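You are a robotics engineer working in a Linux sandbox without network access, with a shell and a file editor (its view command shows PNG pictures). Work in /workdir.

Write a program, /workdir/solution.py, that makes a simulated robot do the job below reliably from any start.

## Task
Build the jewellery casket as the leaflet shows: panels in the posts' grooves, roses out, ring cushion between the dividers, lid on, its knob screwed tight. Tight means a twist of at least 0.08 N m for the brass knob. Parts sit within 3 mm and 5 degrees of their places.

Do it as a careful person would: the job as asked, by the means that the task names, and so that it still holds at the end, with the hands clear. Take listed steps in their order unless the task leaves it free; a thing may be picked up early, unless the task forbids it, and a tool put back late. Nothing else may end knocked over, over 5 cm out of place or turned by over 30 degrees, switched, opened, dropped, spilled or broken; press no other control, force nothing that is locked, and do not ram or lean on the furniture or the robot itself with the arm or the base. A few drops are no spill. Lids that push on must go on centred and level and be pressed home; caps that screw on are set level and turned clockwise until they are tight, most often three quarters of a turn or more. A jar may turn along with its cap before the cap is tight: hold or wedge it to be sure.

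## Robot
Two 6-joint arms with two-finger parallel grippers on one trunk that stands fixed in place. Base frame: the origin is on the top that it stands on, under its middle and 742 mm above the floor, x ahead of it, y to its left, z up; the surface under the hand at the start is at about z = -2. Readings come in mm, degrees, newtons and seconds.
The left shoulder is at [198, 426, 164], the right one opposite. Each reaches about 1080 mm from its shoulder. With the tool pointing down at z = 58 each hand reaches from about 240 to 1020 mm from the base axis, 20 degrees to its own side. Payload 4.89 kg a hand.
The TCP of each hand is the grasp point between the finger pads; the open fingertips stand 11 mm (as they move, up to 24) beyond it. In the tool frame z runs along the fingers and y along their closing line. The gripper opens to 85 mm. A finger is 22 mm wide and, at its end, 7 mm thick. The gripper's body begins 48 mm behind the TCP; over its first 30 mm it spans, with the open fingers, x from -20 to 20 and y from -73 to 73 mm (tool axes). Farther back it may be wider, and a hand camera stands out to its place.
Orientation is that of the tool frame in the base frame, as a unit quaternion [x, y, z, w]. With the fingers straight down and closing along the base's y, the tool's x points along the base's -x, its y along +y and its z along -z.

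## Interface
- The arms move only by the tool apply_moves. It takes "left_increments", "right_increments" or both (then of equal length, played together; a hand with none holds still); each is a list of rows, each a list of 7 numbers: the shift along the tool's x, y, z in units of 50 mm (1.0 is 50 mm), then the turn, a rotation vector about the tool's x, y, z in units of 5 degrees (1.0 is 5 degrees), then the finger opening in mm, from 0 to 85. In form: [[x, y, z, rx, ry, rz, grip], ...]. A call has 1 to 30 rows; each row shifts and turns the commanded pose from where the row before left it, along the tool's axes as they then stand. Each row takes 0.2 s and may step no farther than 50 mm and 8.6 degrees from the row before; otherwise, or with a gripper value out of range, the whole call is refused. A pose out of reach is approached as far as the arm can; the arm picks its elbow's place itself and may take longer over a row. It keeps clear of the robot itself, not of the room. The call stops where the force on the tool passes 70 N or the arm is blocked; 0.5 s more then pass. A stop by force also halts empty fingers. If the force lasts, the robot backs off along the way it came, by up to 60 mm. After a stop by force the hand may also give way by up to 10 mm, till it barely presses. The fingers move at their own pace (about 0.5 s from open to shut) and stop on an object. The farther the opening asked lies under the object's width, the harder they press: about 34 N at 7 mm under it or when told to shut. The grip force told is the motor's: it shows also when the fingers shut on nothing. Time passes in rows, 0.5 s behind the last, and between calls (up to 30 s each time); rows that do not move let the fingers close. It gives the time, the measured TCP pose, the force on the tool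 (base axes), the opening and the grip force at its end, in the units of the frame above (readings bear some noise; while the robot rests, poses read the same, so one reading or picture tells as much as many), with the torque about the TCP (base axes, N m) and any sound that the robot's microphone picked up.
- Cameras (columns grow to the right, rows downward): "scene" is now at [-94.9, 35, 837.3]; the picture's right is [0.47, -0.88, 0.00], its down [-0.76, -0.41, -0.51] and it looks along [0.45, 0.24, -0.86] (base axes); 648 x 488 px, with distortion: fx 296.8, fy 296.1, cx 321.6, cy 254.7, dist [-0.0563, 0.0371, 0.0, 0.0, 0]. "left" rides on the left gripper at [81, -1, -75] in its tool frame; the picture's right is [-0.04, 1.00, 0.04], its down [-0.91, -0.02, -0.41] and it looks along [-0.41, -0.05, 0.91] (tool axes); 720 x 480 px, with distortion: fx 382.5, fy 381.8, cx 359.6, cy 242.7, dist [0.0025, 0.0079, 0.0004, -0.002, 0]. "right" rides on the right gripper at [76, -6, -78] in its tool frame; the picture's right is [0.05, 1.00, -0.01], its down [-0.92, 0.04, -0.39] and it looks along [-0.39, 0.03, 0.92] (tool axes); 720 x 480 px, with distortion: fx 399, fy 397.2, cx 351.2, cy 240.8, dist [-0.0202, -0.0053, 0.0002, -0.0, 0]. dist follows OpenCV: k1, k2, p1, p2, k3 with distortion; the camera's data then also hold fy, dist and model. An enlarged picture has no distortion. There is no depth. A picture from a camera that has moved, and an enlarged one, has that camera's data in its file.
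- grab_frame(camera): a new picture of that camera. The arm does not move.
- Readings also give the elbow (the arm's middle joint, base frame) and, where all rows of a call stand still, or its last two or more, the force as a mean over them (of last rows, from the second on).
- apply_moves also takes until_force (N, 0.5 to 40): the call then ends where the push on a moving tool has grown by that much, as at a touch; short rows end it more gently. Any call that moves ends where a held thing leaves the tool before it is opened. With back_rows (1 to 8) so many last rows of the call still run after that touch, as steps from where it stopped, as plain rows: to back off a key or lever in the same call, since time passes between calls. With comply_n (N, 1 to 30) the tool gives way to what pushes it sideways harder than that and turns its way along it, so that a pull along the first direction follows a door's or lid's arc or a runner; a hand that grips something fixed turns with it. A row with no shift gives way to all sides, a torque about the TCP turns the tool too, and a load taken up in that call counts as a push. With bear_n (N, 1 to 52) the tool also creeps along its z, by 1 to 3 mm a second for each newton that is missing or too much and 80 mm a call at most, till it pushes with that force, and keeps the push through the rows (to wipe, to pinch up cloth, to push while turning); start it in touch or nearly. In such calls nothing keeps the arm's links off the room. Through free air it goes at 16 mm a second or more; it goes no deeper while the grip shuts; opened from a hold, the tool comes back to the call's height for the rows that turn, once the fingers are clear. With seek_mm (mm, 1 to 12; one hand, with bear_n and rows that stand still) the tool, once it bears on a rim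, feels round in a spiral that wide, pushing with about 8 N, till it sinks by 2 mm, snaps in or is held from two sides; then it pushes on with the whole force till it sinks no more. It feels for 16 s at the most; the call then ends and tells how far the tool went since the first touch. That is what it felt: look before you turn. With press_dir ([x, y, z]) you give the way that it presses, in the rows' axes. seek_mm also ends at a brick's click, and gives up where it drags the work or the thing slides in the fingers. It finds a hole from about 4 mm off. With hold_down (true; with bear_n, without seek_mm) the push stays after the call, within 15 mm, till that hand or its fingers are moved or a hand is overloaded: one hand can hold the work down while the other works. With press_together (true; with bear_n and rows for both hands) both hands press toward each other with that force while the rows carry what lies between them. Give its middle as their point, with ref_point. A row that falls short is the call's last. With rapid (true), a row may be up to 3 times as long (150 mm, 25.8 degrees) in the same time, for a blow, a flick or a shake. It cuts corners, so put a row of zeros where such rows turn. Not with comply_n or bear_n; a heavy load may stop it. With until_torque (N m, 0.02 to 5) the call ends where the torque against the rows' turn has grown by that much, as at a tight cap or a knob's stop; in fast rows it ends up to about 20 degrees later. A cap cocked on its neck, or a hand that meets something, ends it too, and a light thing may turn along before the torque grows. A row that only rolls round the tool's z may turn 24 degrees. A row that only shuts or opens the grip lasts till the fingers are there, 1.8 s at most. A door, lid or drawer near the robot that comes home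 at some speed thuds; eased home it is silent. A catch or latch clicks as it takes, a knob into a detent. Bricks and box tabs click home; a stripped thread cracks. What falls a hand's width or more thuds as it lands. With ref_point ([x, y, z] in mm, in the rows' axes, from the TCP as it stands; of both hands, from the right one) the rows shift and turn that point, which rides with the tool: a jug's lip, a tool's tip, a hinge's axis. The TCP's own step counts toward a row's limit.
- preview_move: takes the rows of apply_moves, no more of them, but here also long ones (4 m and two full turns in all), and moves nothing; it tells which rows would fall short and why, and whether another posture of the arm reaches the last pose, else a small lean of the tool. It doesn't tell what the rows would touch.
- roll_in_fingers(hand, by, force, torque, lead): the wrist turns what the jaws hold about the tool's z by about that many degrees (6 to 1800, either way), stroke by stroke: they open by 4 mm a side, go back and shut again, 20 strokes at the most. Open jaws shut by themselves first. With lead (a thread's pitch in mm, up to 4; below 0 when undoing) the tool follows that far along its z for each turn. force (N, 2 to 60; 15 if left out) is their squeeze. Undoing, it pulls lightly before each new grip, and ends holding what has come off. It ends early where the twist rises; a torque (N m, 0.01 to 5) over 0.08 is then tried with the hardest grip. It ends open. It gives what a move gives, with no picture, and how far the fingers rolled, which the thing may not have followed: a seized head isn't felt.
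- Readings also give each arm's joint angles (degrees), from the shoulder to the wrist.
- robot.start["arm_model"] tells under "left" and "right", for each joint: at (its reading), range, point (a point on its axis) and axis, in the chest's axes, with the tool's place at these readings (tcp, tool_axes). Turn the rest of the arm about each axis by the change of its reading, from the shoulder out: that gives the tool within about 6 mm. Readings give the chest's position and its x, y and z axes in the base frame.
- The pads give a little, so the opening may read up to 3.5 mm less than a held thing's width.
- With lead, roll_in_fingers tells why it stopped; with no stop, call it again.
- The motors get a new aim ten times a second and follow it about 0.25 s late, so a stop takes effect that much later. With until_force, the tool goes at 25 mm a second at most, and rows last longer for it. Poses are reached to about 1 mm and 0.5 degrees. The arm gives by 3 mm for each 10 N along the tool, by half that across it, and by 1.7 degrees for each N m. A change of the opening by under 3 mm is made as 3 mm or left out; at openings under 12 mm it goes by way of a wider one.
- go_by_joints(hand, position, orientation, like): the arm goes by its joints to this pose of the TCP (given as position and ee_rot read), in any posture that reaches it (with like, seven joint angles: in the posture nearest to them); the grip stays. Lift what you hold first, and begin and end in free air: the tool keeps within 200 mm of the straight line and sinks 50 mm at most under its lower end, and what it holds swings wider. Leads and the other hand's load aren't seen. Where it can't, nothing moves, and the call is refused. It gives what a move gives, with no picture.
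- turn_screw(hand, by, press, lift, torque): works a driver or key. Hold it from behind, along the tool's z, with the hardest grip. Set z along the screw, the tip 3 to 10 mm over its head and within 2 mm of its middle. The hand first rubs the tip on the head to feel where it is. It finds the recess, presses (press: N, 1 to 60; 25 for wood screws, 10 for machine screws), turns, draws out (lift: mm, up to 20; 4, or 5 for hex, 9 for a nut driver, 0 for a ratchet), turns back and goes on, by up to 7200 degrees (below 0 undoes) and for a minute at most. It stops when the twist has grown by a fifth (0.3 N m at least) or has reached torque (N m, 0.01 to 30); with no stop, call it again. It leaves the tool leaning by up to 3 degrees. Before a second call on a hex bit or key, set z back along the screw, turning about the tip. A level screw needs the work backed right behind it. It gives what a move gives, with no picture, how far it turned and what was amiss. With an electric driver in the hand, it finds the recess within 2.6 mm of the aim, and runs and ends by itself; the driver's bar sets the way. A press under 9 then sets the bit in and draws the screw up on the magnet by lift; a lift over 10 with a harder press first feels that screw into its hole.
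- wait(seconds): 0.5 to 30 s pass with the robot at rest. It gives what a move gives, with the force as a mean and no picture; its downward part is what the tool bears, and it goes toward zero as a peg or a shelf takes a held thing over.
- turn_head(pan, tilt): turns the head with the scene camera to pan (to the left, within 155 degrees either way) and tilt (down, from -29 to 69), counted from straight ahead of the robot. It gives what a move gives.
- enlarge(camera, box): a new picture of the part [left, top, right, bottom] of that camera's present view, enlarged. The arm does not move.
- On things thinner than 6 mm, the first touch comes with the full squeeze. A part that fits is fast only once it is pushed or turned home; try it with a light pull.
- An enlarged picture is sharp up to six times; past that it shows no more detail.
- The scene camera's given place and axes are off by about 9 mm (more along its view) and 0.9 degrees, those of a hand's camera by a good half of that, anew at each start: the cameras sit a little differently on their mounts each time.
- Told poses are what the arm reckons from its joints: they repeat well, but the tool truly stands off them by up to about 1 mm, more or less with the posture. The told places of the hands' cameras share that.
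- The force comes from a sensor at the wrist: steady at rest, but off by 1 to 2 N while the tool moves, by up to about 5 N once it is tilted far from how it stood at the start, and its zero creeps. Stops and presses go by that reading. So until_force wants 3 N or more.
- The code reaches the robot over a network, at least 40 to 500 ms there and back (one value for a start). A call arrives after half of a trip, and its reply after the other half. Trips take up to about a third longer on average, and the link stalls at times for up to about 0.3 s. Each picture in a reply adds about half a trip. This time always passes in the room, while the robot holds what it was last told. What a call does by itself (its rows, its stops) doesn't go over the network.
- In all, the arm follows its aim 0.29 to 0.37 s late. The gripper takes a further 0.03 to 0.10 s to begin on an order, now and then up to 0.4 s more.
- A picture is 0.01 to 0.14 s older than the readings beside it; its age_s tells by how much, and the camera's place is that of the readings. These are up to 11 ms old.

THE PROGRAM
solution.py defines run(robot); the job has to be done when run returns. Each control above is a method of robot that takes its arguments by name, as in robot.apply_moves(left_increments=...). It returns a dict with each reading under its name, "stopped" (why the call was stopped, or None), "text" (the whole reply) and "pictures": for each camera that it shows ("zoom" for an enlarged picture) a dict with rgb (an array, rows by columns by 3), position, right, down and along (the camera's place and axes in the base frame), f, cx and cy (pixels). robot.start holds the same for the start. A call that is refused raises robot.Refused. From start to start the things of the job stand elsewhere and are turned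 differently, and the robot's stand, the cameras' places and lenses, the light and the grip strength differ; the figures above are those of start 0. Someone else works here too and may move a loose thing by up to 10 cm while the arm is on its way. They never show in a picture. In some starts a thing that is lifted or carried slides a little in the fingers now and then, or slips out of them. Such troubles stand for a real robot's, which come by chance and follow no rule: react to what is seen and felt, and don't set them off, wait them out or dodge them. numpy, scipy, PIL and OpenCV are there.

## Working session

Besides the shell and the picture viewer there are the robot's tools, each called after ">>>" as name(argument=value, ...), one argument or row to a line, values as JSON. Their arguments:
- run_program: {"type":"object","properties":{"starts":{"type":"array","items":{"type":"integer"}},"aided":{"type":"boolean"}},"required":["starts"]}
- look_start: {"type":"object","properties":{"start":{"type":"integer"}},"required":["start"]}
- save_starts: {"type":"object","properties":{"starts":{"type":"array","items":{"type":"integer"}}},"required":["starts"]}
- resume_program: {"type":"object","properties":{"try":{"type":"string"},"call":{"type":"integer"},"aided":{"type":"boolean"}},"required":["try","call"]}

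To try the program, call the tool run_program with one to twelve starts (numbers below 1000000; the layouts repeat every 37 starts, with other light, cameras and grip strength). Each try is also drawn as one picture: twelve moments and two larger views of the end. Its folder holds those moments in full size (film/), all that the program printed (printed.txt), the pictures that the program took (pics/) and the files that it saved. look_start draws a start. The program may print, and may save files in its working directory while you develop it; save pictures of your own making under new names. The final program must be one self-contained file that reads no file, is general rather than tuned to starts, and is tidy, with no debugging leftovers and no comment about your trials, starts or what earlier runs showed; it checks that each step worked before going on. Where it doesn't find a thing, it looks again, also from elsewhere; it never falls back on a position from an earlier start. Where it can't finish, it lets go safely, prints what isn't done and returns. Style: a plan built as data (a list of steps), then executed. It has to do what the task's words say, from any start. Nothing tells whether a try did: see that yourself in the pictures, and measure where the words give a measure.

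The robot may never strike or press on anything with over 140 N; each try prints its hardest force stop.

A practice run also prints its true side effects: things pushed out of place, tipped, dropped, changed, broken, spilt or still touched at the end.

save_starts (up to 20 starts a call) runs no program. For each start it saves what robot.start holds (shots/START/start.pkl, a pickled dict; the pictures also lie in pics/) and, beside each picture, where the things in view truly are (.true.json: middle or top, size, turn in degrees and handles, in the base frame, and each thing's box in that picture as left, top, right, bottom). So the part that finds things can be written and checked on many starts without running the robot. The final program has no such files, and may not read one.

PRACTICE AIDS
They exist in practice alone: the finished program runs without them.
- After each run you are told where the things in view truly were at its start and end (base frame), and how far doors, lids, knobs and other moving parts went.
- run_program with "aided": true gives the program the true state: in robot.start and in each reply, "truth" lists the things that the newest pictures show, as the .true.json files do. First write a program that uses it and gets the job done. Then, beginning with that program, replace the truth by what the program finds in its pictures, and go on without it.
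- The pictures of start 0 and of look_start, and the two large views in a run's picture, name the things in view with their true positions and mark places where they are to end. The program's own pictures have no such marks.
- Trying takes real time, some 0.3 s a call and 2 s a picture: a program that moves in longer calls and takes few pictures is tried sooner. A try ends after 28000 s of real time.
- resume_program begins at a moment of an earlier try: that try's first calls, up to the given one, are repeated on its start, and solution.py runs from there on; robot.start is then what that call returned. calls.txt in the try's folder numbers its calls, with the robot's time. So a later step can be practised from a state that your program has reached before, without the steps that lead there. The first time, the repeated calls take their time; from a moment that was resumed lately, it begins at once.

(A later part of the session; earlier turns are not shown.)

View /workdir/view/m1.png

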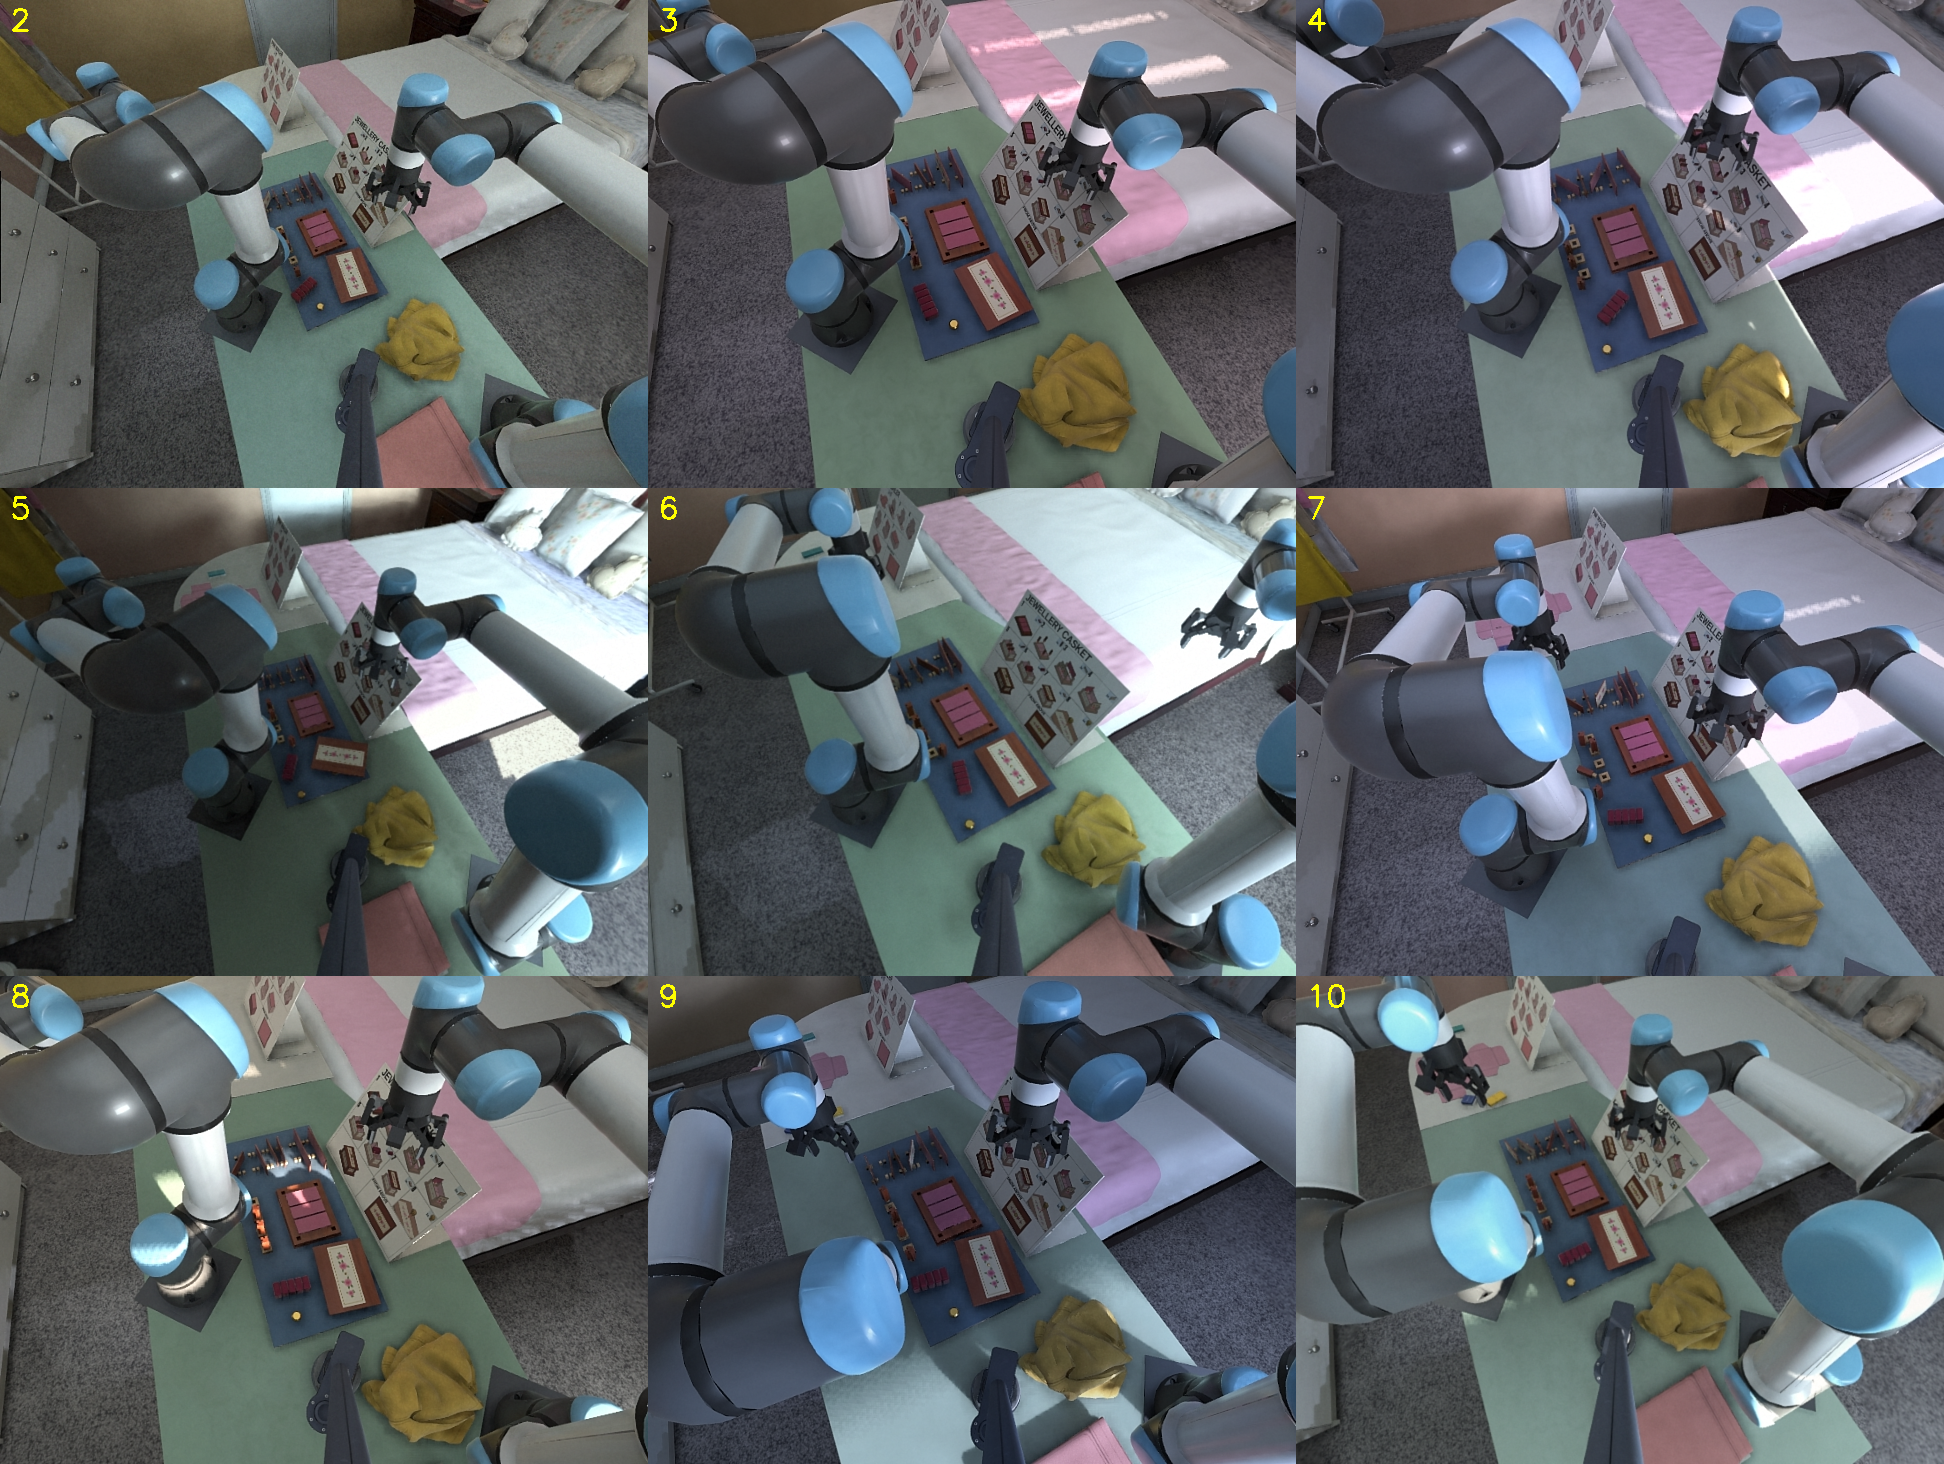

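```bash
cd /workdir && cat > tools/layouts.py <<'E'
import json,pickle,os,numpy as np,cv2
ss=sorted(map(int,os.listdir('shots')))
ims=[]
for s in ss:
    T={}
    for c in ('scene','left','right'):
        for x in json.load(open(f'shots/{s}/pics/000_{c}.true.json'))['things']:
            T[(x['name'],tuple(x.get('centre',[0])))]=x
    t=list(T.values())
    im=np.full((300,430,3),255,np.uint8)
    a=np.radians(45);R=np.array([[np.cos(a),np.sin(a)],[np.sin(a),-np.cos(a)]])
    def P(p): return tuple(np.round((R@(np.array(p[:2])-[390,310]))*0.5+[215,150]).astype(int).tolist())
    for x in t:
        if not x.get('size'): continue
        if x.get('tilt',0)>1: print(s,x)
        y=np.radians(x['yaw']);u=np.array([np.cos(y),np.sin(y)]);v=np.array([-u[1],u[0]])
        c=np.array(x['centre'][:2]);sx,sy=x['size'][0]/2,x['size'][1]/2
        pts=np.array([P(c+u*i*sx+v*j*sy) for i,j in((1,1),(1,-1),(-1,-1),(-1,1))])
        col=(0,0,255) if x.get('tilt',0)>1 else ((255,0,0) if 'div' in x['name'] else (0,0,0))
        cv2.polylines(im,[pts],True,col,1)
        if 'panel' in x['name']: cv2.line(im,P(c),P(c+v*14),(0,160,0),2)
        if 'post' in x['name']: cv2.line(im,P(c),P(c+u*24),(0,160,0),1)
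    cv2.circle(im,P([60,420]),37,(100,100,100),2)
    cv2.putText(im,str(s),(10,30),0,0.8,(0,0,255),2)
    ims.append(im)
while len(ims)%20: ims.append(ims[0]*0)
for k in range(2):
  q=ims[k*20:k*20+20]
  cv2.imwrite(f'view/lay{k}.png',np.vstack([np.hstack(q[i:i+4]) for i in range(0,20,4)]))
E
python3 tools/layouts.py
```

```text
7 {'name': 'corner post', 'centre': [339.0, 379.0, 16.0], 'size': [17.0, 17.0, 58.0], 'yaw': -1.0, 'tilt': 90, 'foot_top_z': [7.0, 24.0], 'box': [626, 85, 696, 108]}
11 {'name': 'corner post', 'centre': [371.0, 407.0, 30.0], 'size': [17.0, 17.0, 57.0], 'yaw': -36.0, 'tilt': 47, 'foot_top_z': [3.0, 57.0]}
17 {'name': 'casket lid', 'centre': [368.0, 137.0, 18.0], 'size': [185.0, 131.0, 21.0], 'yaw': -54.0, 'tilt': 3, 'foot_top_z': [3.0, 34.0], 'box': [345, -18, 685, 155]}
20 {'name': 'corner post', 'centre': [244.0, 315.0, 33.0], 'size': [17.0, 17.0, 58.0], 'yaw': 51.0, 'tilt': 44, 'foot_top_z': [5.0, 60.0], 'box': [606, 11, 681, 54]}
22 {'name': 'casket lid', 'centre': [301.0, 49.0, 21.0], 'size': [188.0, 133.0, 22.0], 'yaw': -46.0, 'tilt': 4, 'foot_top_z': [6.0, 36.0], 'box': [232, -2, 493, 162]}
26 {'name': 'corner post', 'centre': [355.0, 337.0, 32.0], 'size': [17.0, 17.0, 58.0], 'yaw': -40.0, 'tilt': 48, 'foot_top_z': [5.0, 58.0], 'box': [629, 10, 672, 68]}
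28 {'name': 'corner post', 'centre': [363.0, 346.0, 9.0], 'size': [17.0, 17.0, 57.0], 'yaw': -97.0, 'tilt': 90, 'foot_top_z': [1.0, 18.0], 'box': [700, -14, 751, 51]}
36 {'name': 'casket lid', 'centre': [300.0, 88.0, 24.0], 'size': [192.0, 136.0, 22.0], 'yaw': 130.0, 'tilt': 3, 'foot_top_z': [8.0, 39.0], 'box': [315, -6, 537, 182]}
```

View /workdir/view/lay0.png

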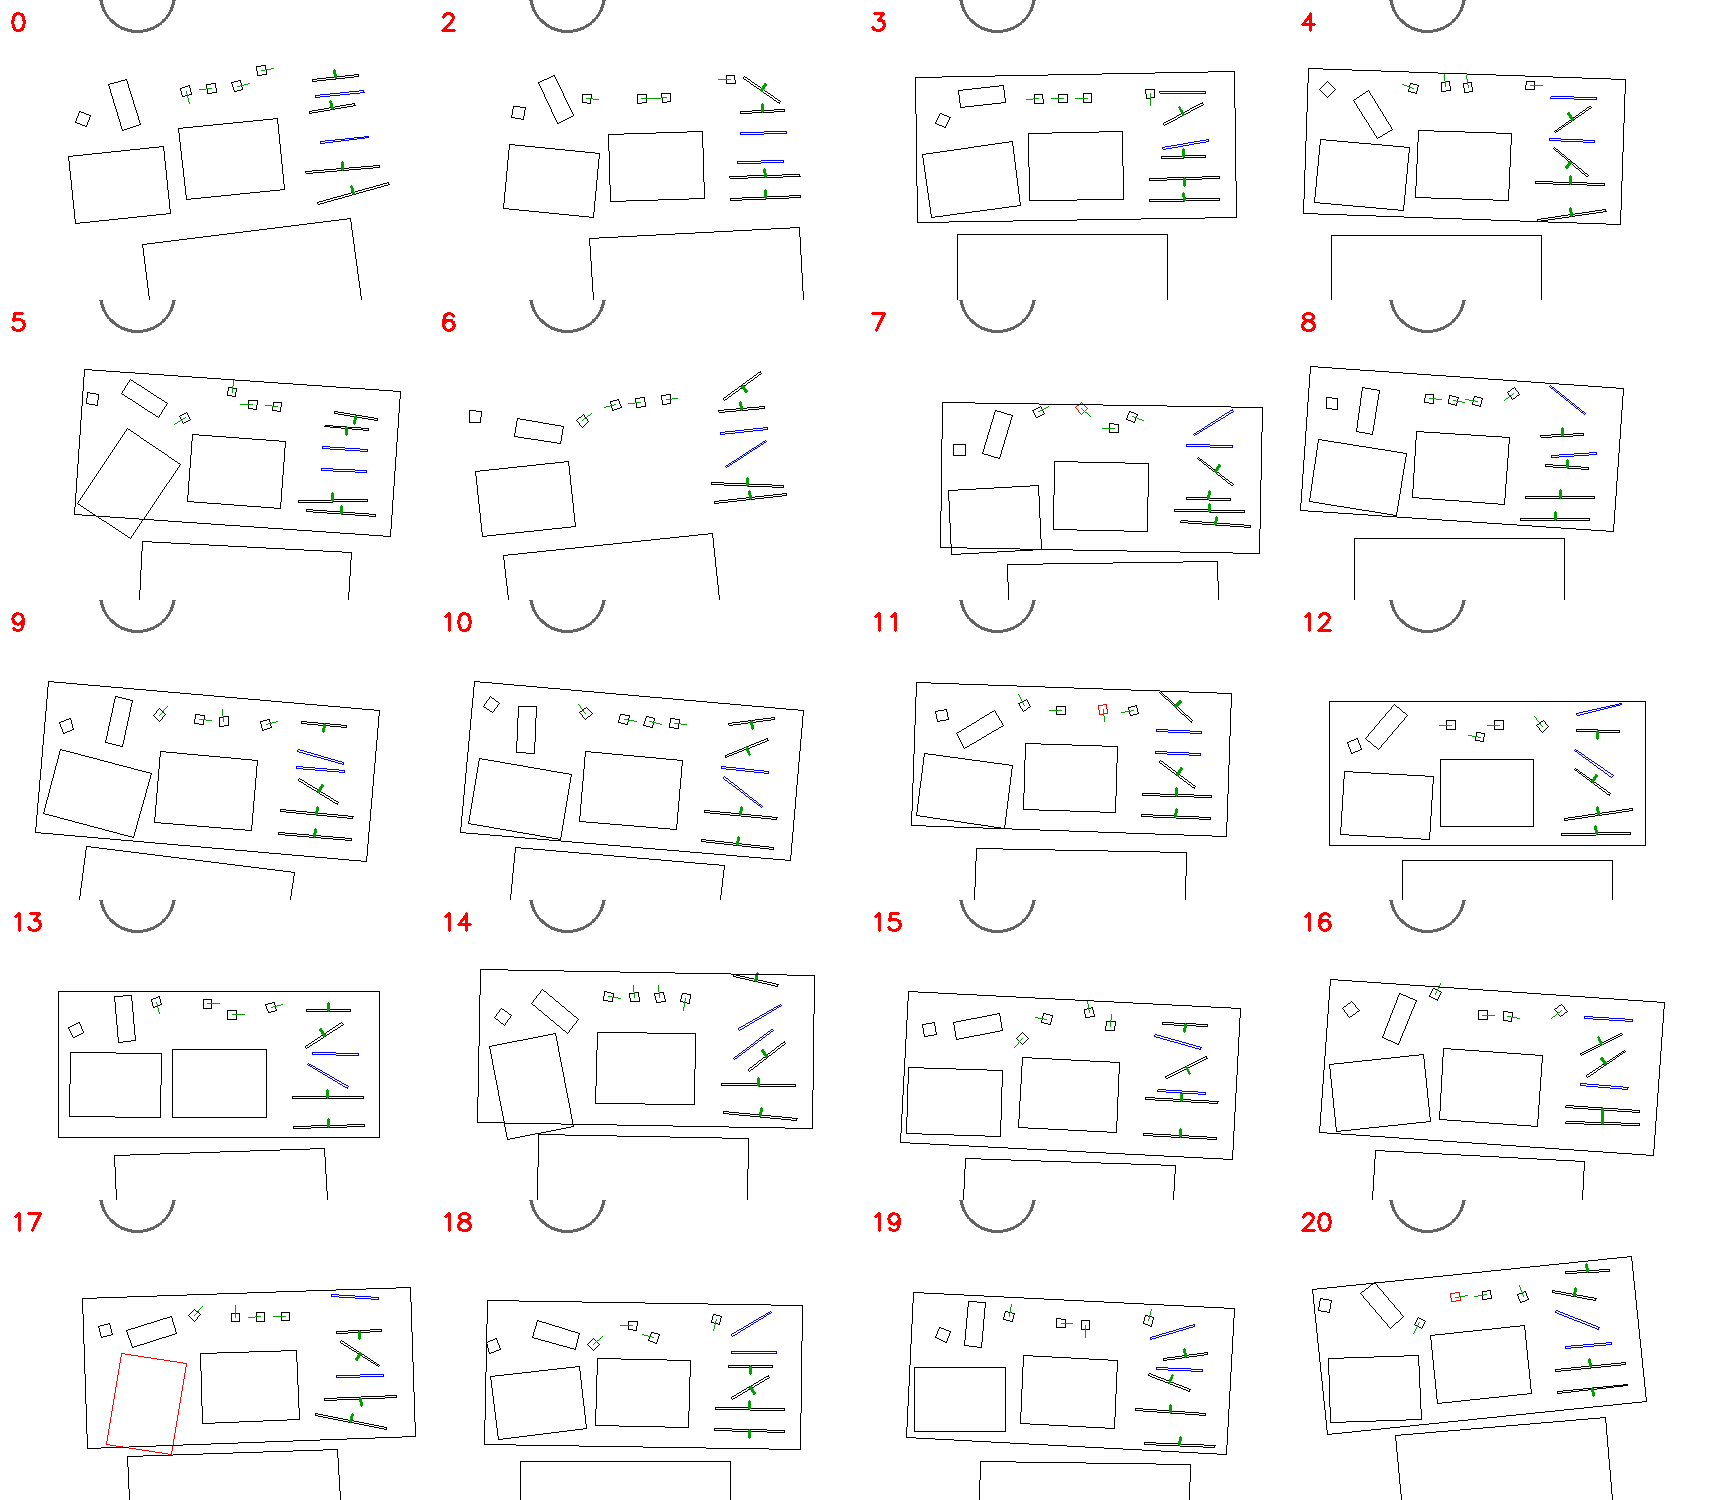

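View /workdir/view/lay1.png

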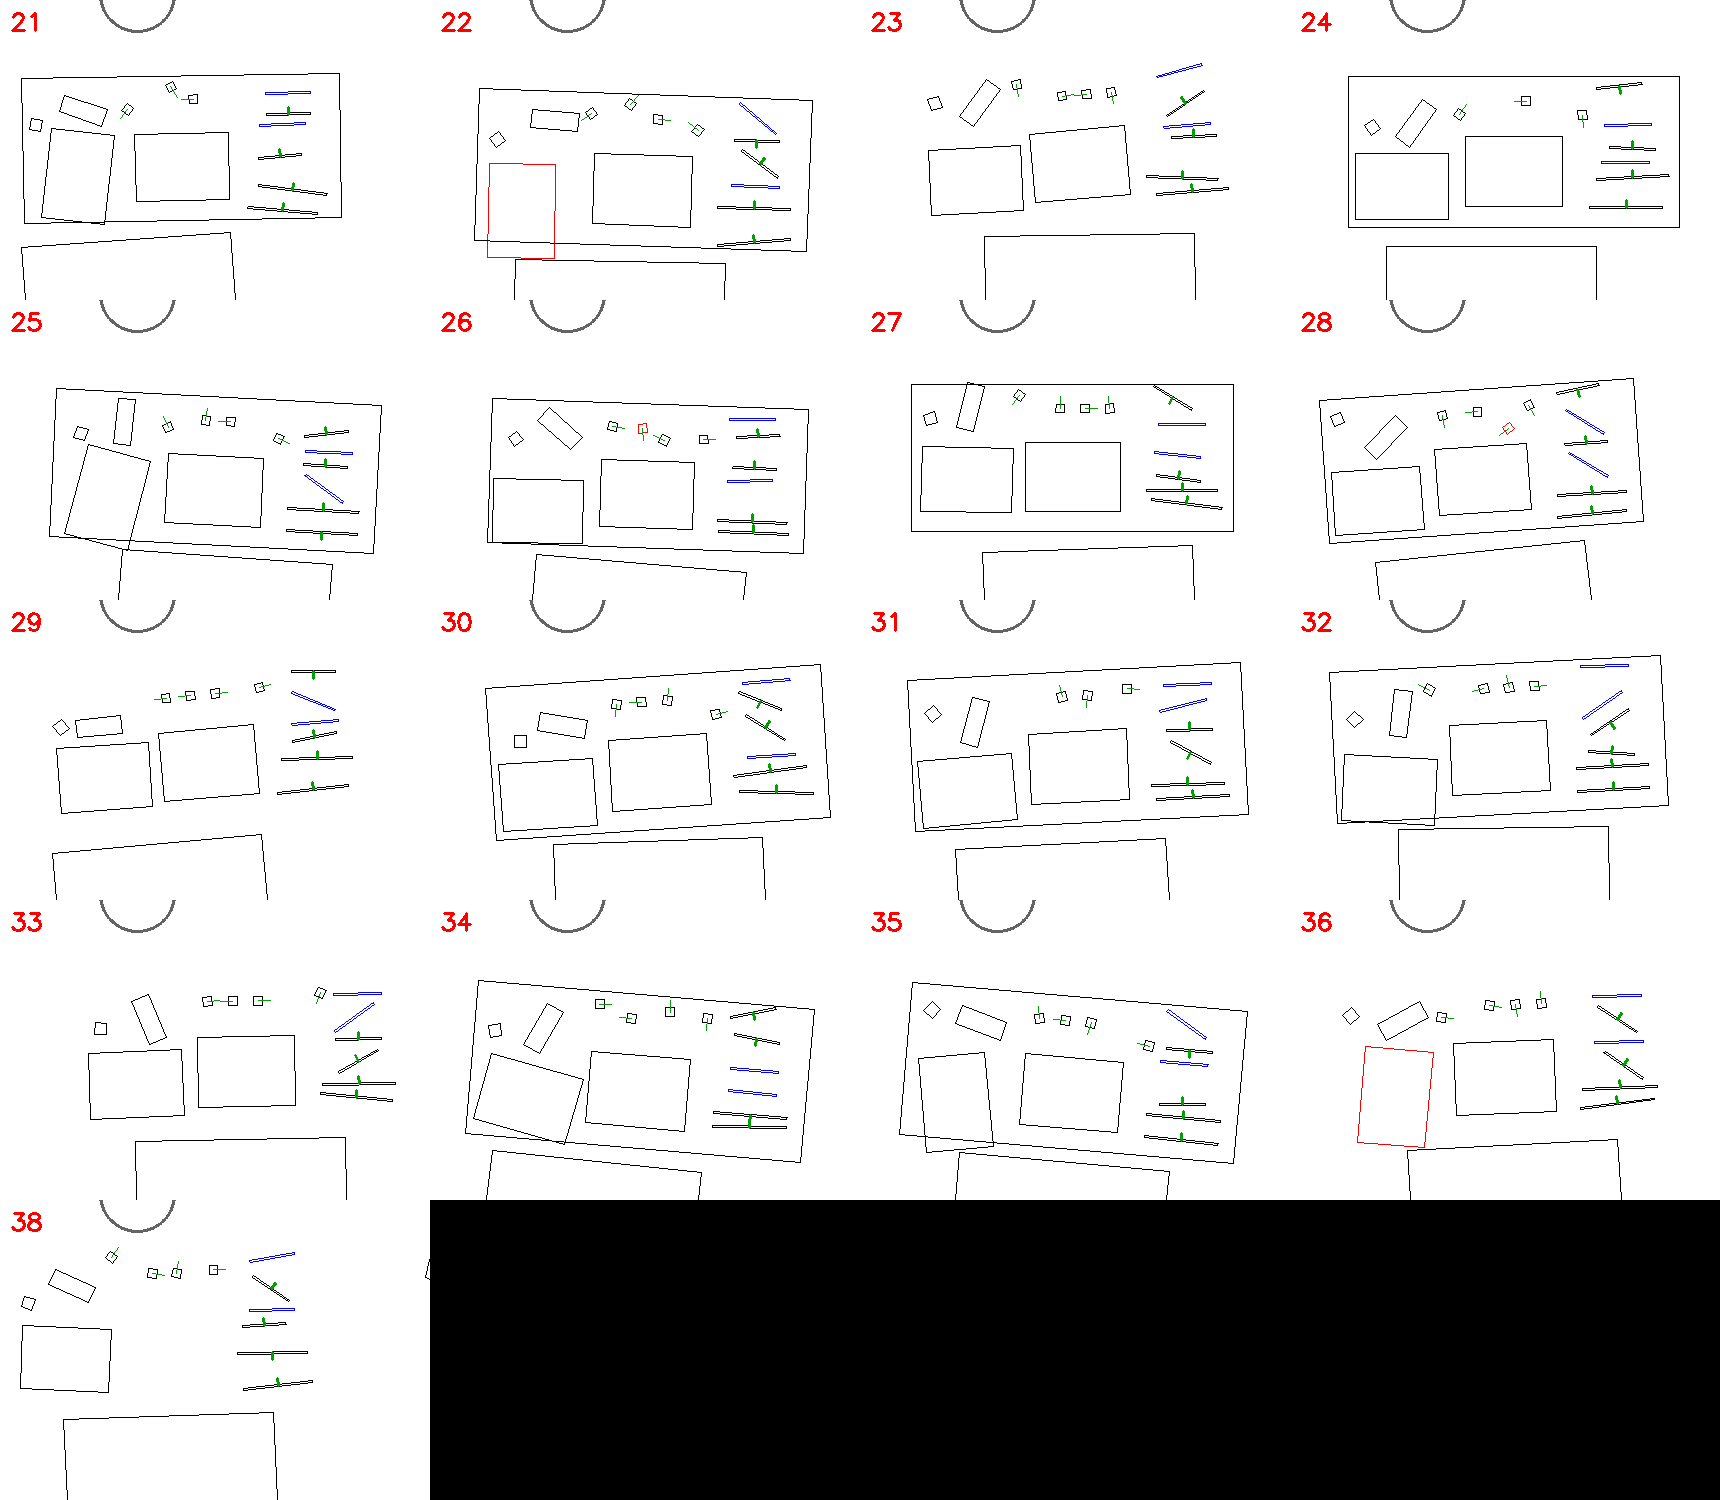

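```bash
cd /workdir && cat > tools/xlib.py <<'E'
import numpy as np, pickle, time
from scipy.spatial.transform import Rotation as Rot
def down(yaw):
    a=np.radians(yaw); return np.array([[np.cos(a),np.sin(a),0],[np.sin(a),-np.cos(a),0],[0,0,-1]]).T
class Arm:
    def __init__(s,robot,side):
        s.r=robot; s.side=side; s.upd(robot.start); s.cp=s.p.copy(); s.cR=s.R.copy(); s.grip=min(85,s.w)
    def upd(s,d):
        s.d=d; s.p=np.array(d[s.side+'_position'],float); s.R=Rot.from_quat(d[s.side+'_ee_rot']).as_matrix(); s.w=d[s.side+'_gripper_width']; s.f=np.array(d[s.side+'_ft_force'])
    def rows(s,p,R,grip,step=40,turn=8):
        dp=np.array(p,float)-s.p; rv=Rot.from_matrix(s.R.T@R).as_rotvec()
        n=int(max(1,np.ceil(np.linalg.norm(dp)/step),np.ceil(np.degrees(np.linalg.norm(rv))/turn)))
        out=[];Rc=s.R.copy()
        for i in range(n):
            out.append(list(Rc.T@dp/n/50)+list(np.degrees(rv)/n/5)+[grip]); Rc=Rc@Rot.from_rotvec(rv/n).as_matrix()
        return [[float(v) for v in r] for r in out]
    def go(s,p,R=None,grip=None,step=40,turn=8,**kw):
        R=s.R if R is None else R
        if grip is not None: s.grip=grip
        rows=s.rows(p,R,s.grip,step,turn)
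        for i in range(0,len(rows),30):
            t=time.time()
            d=s.r.apply_moves(**{s.side+'_increments':rows[i:i+30]},**kw); s.upd(d)
            print('go',s.side,np.round(p,1),'->',s.p,'rot err',np.round(np.degrees(Rot.from_matrix(s.R.T@R).as_rotvec()),2),'F',s.f,'w',s.w,d['stopped'],d[s.side+'_joint angles'],'t',d['time'],'real %.1f'%(time.time()-t),list(d.get('pictures',{})))
            if d['stopped']: break
        return d
E
cat tools/xlib.py > solution.py; cat >> solution.py <<'E'
def run(robot):
    L=Arm(robot,'left'); Rr=Arm(robot,'right')
    print([m for m in dir(robot) if not m.startswith('_')])
    d=Rr.go([400,-100,400]); print(d['text']); print({k:v for k,v in d.items() if k not in('pictures','text')})
    Rr.go([450,-350,400])
    t=time.time(); d=robot.enlarge(camera='scene',box=[310,100,470,265]); print(time.time()-t, d['text'])
    L.go([400,500,330],down(160))
    Rt=down(142)@Rot.from_euler('y',-30,degrees=True).as_matrix()
    L.go([440,330,260],Rt)
    t=time.time(); d=robot.grab_frame(camera='left'); print(time.time()-t,d['text'],list(d))
    for box in ([0,0,360,240],[360,0,720,240],[0,200,360,440],[360,200,720,440]):
        t=time.time(); d=robot.enlarge(camera='left',box=box); print(time.time()-t,d['text'],{k:(v if k!='rgb' else v.shape) for k,v in d['pictures']['zoom'].items()})
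    for p in ([425,321,130],[310,410,110],[540,510,130],[200,210,100],[303,126,130]):
        L.go(np.array(p)+[-20,15,0],down(142))
        robot.grab_frame(camera='left')
        robot.enlarge(camera='left',box=[180,100,540,340])
E
```

```text
(no output)
```

>>> run_program(
  starts=[0],
  aided=true,
)

```text
start 0: the program ran to its end; ended at 21 s after 25 calls; force stops 0; side effects: none; picture: runs/003_start0/film.png
truly, at the start (base frame, mm): corner post middle [342.0, 489.0, 38.0], turned 52.0 degrees; corner post middle [330.0, 432.0, 39.0], turned 60.0 degrees; corner post middle [297.0, 392.0, 39.0], turned -129.0 degrees; corner post middle [265.0, 352.0, 39.0], turned -30.0 degrees; long rose panel middle [597.0, 463.0, 32.0], turned 50.0 degrees; long rose panel middle [646.0, 444.0, 32.0], turned 61.0 degrees; short rose panel middle [496.0, 534.0, 32.0], turned 55.0 degrees; short rose panel middle [457.0, 583.0, 32.0], turned 51.0 degrees; divider middle [557.0, 508.0, 24.0], turned 51.0 degrees; divider middle [486.0, 566.0, 24.0], turned 51.0 degrees; ring cushion middle [197.0, 246.0, 22.0], turned 62.0 degrees; casket lid middle [303.0, 126.0, 28.0], turned 51.0 degrees; brass knob middle [158.0, 167.0, 20.0], turned 116.0 degrees; casket leaflet middle [625.0, 180.0, 131.0], turned -128.0 degrees; casket plinth middle [425.0, 321.0, 19.0], turned -129.0 degrees; yellow shorts middle [189.0, -118.0, 31.0], its own corners (two of the hem, then the upper outer ends) [[149.0, -153.0, -1.0], [244.0, -224.0, 0.0], [323.0, -148.0, 2.0], [224.0, -33.0, 1.0]], the middle of its top edge [260.0, -155.0, 0.0], 18% lying open
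truly, at the end (base frame, mm): corner post middle [342.0, 489.0, 38.0], turned 52.0 degrees; corner post middle [330.0, 432.0, 39.0], turned 60.0 degrees; corner post middle [297.0, 392.0, 39.0], turned -129.0 degrees; corner post middle [265.0, 352.0, 39.0], turned -30.0 degrees; long rose panel middle [597.0, 463.0, 32.0], turned 50.0 degrees; long rose panel middle [646.0, 444.0, 32.0], turned 61.0 degrees; ring cushion middle [197.0, 246.0, 22.0], turned 62.0 degrees; casket lid middle [303.0, 126.0, 28.0], turned 51.0 degrees; brass knob middle [158.0, 167.0, 20.0], turned 116.0 degrees; casket plinth middle [425.0, 321.0, 19.0], turned -129.0 degrees; blue work board middle [394.0, 346.0, 9.0], turned -129.0 degrees; yellow shorts middle [189.0, -118.0, 31.0], its own corners (two of the hem, then the upper outer ends) [[149.0, -153.0, -1.0], [244.0, -224.0, 0.0], [323.0, -148.0, 2.0], [224.0, -33.0, 1.0]], the middle of its top edge [260.0, -155.0, 0.0], 18% lying open; casket leaflet middle [625.0, 180.0, 131.0], turned -128.0 degrees
400.2 499.6 329.4] rot err [ 0.07 -0.25  0.08] F [ 0.3 -0.3  0.2] w 85.2 None [-35.6, -23.4, 0.0, 110.8, 87.5, 90.2, -55.5] t 6.8 real 1.8 []
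go left [440 330 260] -> [439.8 330.8 261. ] rot err [ 0.03  0.12 -0.19] F [-0.3  0.3  1.3] w 85.2 None [-25.2, -32.8, 0.0, 134.0, 115.8, 63.4, -59.9] t 8.6 real 1.4 []
0.6925370693206787 taken ['stopped', 'text', 'taken', 'truth', 'pictures']
0.5193436145782471 2.01 times; it has an f, cx and cy of its own {'position': array([352.9, 396. , 285.2]), 'right': array([ 0.6584,  0.7526, -0.0143]), 'down': array([ 0.4435, -0.3725,  0.8152]), 'along': array([ 0.6081, -0.5431, -0.579 ]), 'f': 768.1, 'cx': 715.4, 'cy': 487.4, 'age_s': 0.039, 'rgb': (482, 720, 3)}
0.47094130516052246 2.01 times; it has an f, cx and cy of its own {'position': array([353. , 396. , 285.1]), 'right': array([ 0.6584,  0.7525, -0.0144]), 'down': array([ 0.4434, -0.3722,  0.8154]), 'along': array([ 0.6082, -0.5433, -0.5787]), 'f': 767.2, 'cx': -0.9, 'cy': 487.1, 'age_s': 0.026, 'rgb': (482, 720, 3)}
0.48436903953552246 2.01 times; it has an f, cx and cy of its own {'position': array([353. , 396. , 285.1]), 'right': array([ 0.6584,  0.7525, -0.0146]), 'down': array([ 0.4434, -0.372 ,  0.8155]), 'along': array([ 0.6082, -0.5434, -0.5786]), 'f': 768.4, 'cx': 715.6, 'cy': 85.8, 'age_s': 0.033, 'rgb': (482, 720, 3)}
0.4779839515686035 2.01 times; it has an f, cx and cy of its own {'position': array([353. , 396. , 285.1]), 'right': array([ 0.6584,  0.7525, -0.0147]), 'down': array([ 0.4434, -0.3719,  0.8155]), 'along': array([ 0.6082, -0.5435, -0.5786]), 'f': 767.2, 'cx': -0.9, 'cy': 86.1, 'age_s': 0.029, 'rgb': (482, 720, 3)}
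go left [405 336 130] -> [405.4 334.6 130.2] rot err [-0.03  0.25 -0.03] F [-0.2 -0.2  0.5] w 85.2 None [-8.4, -14.5, 0.0, 135.8, 121.5, 89.8, -46.4] t 10.8 real 1.0 []
go left [290 425 110] -> [289.8 425.  110. ] rot err [-0.33  0.11 -0.17] F [-0.3 -0.1  0.1] w 85.2 None [-37.1, -41.7, 0.0, 150.9, 109.0, 89.9, -75.2] t 12.6 real 1.1 []
go left [520 525 130] -> [519.  525.7 129.9] rot err [-0.   -0.36  0.19] F [-0.1 -0.4 -0.3] w 85.2 None [-29.3, 3.5, 0.0, 120.0, 123.3, 90.4, -67.1] t 15.1 real 1.5 []
go left [180 225 100] -> [180.3 225.5  98.4] rot err [ 0.22 -0.07  0.3 ] F [-0.4 -0.1  0. ] w 85.2 None [22.6, -41.0, 0.0, 152.6, 111.7, 90.2, -15.1] t 18.5 real 2.2 []
go left [283 141 130] -> [283.1 139.9 130.3] rot err [ 0.07 -0.15 -0.17] F [-0.3  0.2  0.6] w 85.2 None [29.5, -13.9, 0.0, 135.3, 121.3, 90.1, -8.7] t 20.3 real 1.1 []
```

```bash
cd /workdir; ls runs/003_start0 runs/003_start0/pics; head -c 3500 runs/003_start0/printed.txt; echo; cat runs/003_start0/calls.txt | cut -c1-150
```

```text
runs/003_start0:
calls.txt
film
film.png
pics
printed.txt
solution.py

runs/003_start0/pics:
000_left.json
000_left.png
000_right.json
000_right.png
000_scene.json
000_scene.png
003_zoom.json
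003_zoom.png
007_left.json
007_left.png
008_zoom.json
008_zoom.png
009_zoom.json
009_zoom.png
010_zoom.json
010_zoom.png
011_zoom.json
011_zoom.png
013_left.json
013_left.png
014_zoom.json
014_zoom.png
017_left.json
017_left.png
018_zoom.json
018_zoom.png
020_left.json
020_left.png
021_zoom.json
021_zoom.png
024_left.json
024_left.png
025_zoom.json
025_zoom.png
027_left.json
027_left.png
028_zoom.json
028_zoom.png
['Refused', 'start']
go right [ 400 -100  400] -> [400.3 -99.9 399.5] rot err [0.11 0.11 0.  ] F [-0.1  0.3  0. ] w 85.2 None [26.5, -5.6, 0.0, 87.6, 82.2, 89.9, 26.5] t 1.8 real 1.2 []
time: 1.8
left_position: [176.0, 816.5, 313.7]
left_ee_rot: [0.001, 1.0, 0.0, 0.001]
left_ft_force: [0.2, -0.2, 0.0]
left_moment: [0.03, 0.04, 0.0]
left_gripper_width: 85.2
left_finger_force: 0.1
left_joint angles: [-92.7, -13.7, 0.0, 106.9, 93.2, 89.9, -92.7]
left_elbow: [72.1, 319.1, 576.9]
right_position: [400.3, -99.9, 399.5]
right_ee_rot: [0.0, 1.0, 0.001, 0.001]
right_ft_force: [-0.1, 0.3, 0.0]
right_moment: [-0.06, -0.01, -0.02]
right_gripper_width: 85.2
right_finger_force: 0.1
right_joint angles: [26.5, -5.6, 0.0, 87.6, 82.2, 89.9, 26.5]
right_elbow: [20.0, -432.1, 586.9]
right joints allow a turn about the tool's z of: [140.0, -200.0]
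chest position: [-0.1, -0.0, 164.0]
chest axes: [[1.0, -0.0001, 0.0], [0.0001, 1.0, 0.0], [0.0, 0.0, 1.0]]
head pan, tilt: [28.2, 59.4]
{'stopped': None, 'time': 1.8, 'left_position': [176.0, 816.5, 313.7], 'left_ee_rot': [0.001, 1.0, 0.0, 0.001], 'left_ft_force': [0.2, -0.2, 0.0], 'left_moment': [0.03, 0.04, 0.0], 'left_gripper_width': 85.2, 'left_finger_force': 0.1, 'left_joint angles': [-92.7, -13.7, 0.0, 106.9, 93.2, 89.9, -92.7], 'left_elbow': [72.1, 319.1, 576.9], 'right_position': [400.3, -99.9, 399.5], 'right_ee_rot': [0.0, 1.0, 0.001, 0.001], 'right_ft_force': [-0.1, 0.3, 0.0], 'right_moment': [-0.06, -0.01, -0.02], 'right_gripper_width': 85.2, 'right_finger_force': 0.1, 'right_joint angles': [26.5, -5.6, 0.0, 87.6, 82.2, 89.9, 26.5], 'right_elbow': [20.0, -432.1, 586.9], "right joints allow a turn about the tool's z of": [140.0, -200.0], 'chest position': [-0.1, -0.0, 164.0], 'chest axes': [[1.0, -0.0001, 0.0], [0.0001, 1.0, 0.0], [0.0, 0.0, 1.0]], 'head pan, tilt': [28.2, 59.4], 'truth': [{'name': 'corner post', 'centre': [342.0, 489.0, 38.0], 'size': [18.0, 18.0, 62.0], 'yaw': 52.0, 'tilt': 0, 'foot_top_z': [7.0, 69.0]}, {'name': 'corner post', 'centre': [330.0, 432.0, 39.0], 'size': [18.0, 18.0, 62.0], 'yaw': 60.0, 'tilt': 0, 'foot_top_z': [8.0, 70.0]}, {'name': 'corner post', 'centre': [297.0, 392.0, 39.0], 'size': [18.0, 18.0, 62.0], 'yaw': -129.0, 'tilt': 0, 'foot_top_z': [8.0, 70.0]}, {'name': 'corner post', 'centre': [265.0, 352.0, 39.0], 'size': [18.0, 18.0, 62.0], 'yaw': -30.0, 'tilt': 0, 'foot_top_z': [8.0, 70.0]}, {'name': 'long rose panel', 'centre': [597.0, 463.0, 32.0], 'size': [148.0, 4.0, 49.0], 'yaw': 50.0, 'tilt': 0, 'foot_top_z': [7.0, 56.0]}, {'name': 'long rose panel', 'centre': [646.0, 444.0, 32.0], 'size': [148.0, 4.0, 49.0], 'yaw': 61.0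, 'tilt': 0, 'foot_top_z': [7.0, 56.0]}, {'name': 'short rose panel', 'centre': [496.0, 534.0, 32.0], 'size': [93.0, 4.0, 49.0], 'yaw': 55.0, 'tilt': 0, 'foot_top_z': [7.0, 56.0]}, {'name': 'short rose panel', 'centre': [457.0, 583.0, 32.0], 'size': [93.0, 4.0, 49.0], 'yaw': 51.0, 'tilt': 0, 'foot_top_z': [7.0, 56.0]}, {'name': 'divider', 'centre': [557.0, 508.0, 24.0], 'size': [97.0, 4.0, 34.0], 'yaw': 51.0, 'tilt': 0, 'foot_top_z': [7.0, 41.0]}, {'name': 'divider', 'centre': [486.0, 566.0, 24.0], 'size': [97.0, 4.0, 34.0], 'yaw': 51.0, 'tilt': 0, 'foot_top_z': [7.0, 41.0]}, {'name': 'ring cushion', 'centre': [197.0, 246.0, 22.0], 'size': [37.0, 95.0, 30.0], 'yaw': 62.0, 'tilt': 0, 'foot_top_z': [7.0, 37.0]}, {'name': 'casket lid', 'centre': [303.0, 126.0, 28.0], 'size': [191.0, 135.0, 22.0], 'yaw': 51.0, 'tilt': 0, 'foot_top_z': [17.0, 39.0]}, {'n
1 1.8 s apply_moves
2 3.9 s apply_moves
3 4.0 s enlarge
4 6.8 s apply_moves
5 8.6 s apply_moves
6 8.7 s grab_frame
7 8.8 s enlarge
8 8.9 s enlarge
9 9.1 s enlarge
10 9.2 s enlarge
11 10.8 s apply_moves
12 10.9 s grab_frame
13 11.0 s enlarge
14 12.6 s apply_moves
15 12.7 s grab_frame
16 12.8 s enlarge
17 15.1 s apply_moves
18 15.1 s grab_frame
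19 15.2 s enlarge
20 18.5 s apply_moves
21 18.6 s grab_frame
22 18.7 s enlarge
23 20.3 s apply_moves
24 20.4 s grab_frame
25 20.5 s enlarge
```

```bash
cd /workdir && cat > tools/tile.py <<'E'
import sys,cv2,numpy as np
out,n=sys.argv[1],int(sys.argv[2])
ims=[cv2.imread(f) for f in sys.argv[3:]]
h=max(i.shape[0] for i in ims);w=max(i.shape[1] for i in ims)
ims=[np.pad(i,((0,h-i.shape[0]),(0,w-i.shape[1]),(0,0))) for i in ims]
while len(ims)%n: ims.append(ims[0]*0)
cv2.imwrite(out,np.vstack([np.hstack(ims[i:i+n]) for i in range(0,len(ims),n)]))
E
cd runs/003_start0/pics; python3 /workdir/tools/tile.py /workdir/view/a.png 2 008_zoom.png 009_zoom.png 010_zoom.png 011_zoom.png;  python3 /workdir/tools/tile.py /workdir/view/b.png 2 013_left.png 014_zoom.png 017_left.png 018_zoom.png 020_left.png 021_zoom.png; python3 /workdir/tools/tile.py /workdir/view/c.png 2 024_left.png 025_zoom.png 027_left.png 028_zoom.png
```

```text
(no output)
```

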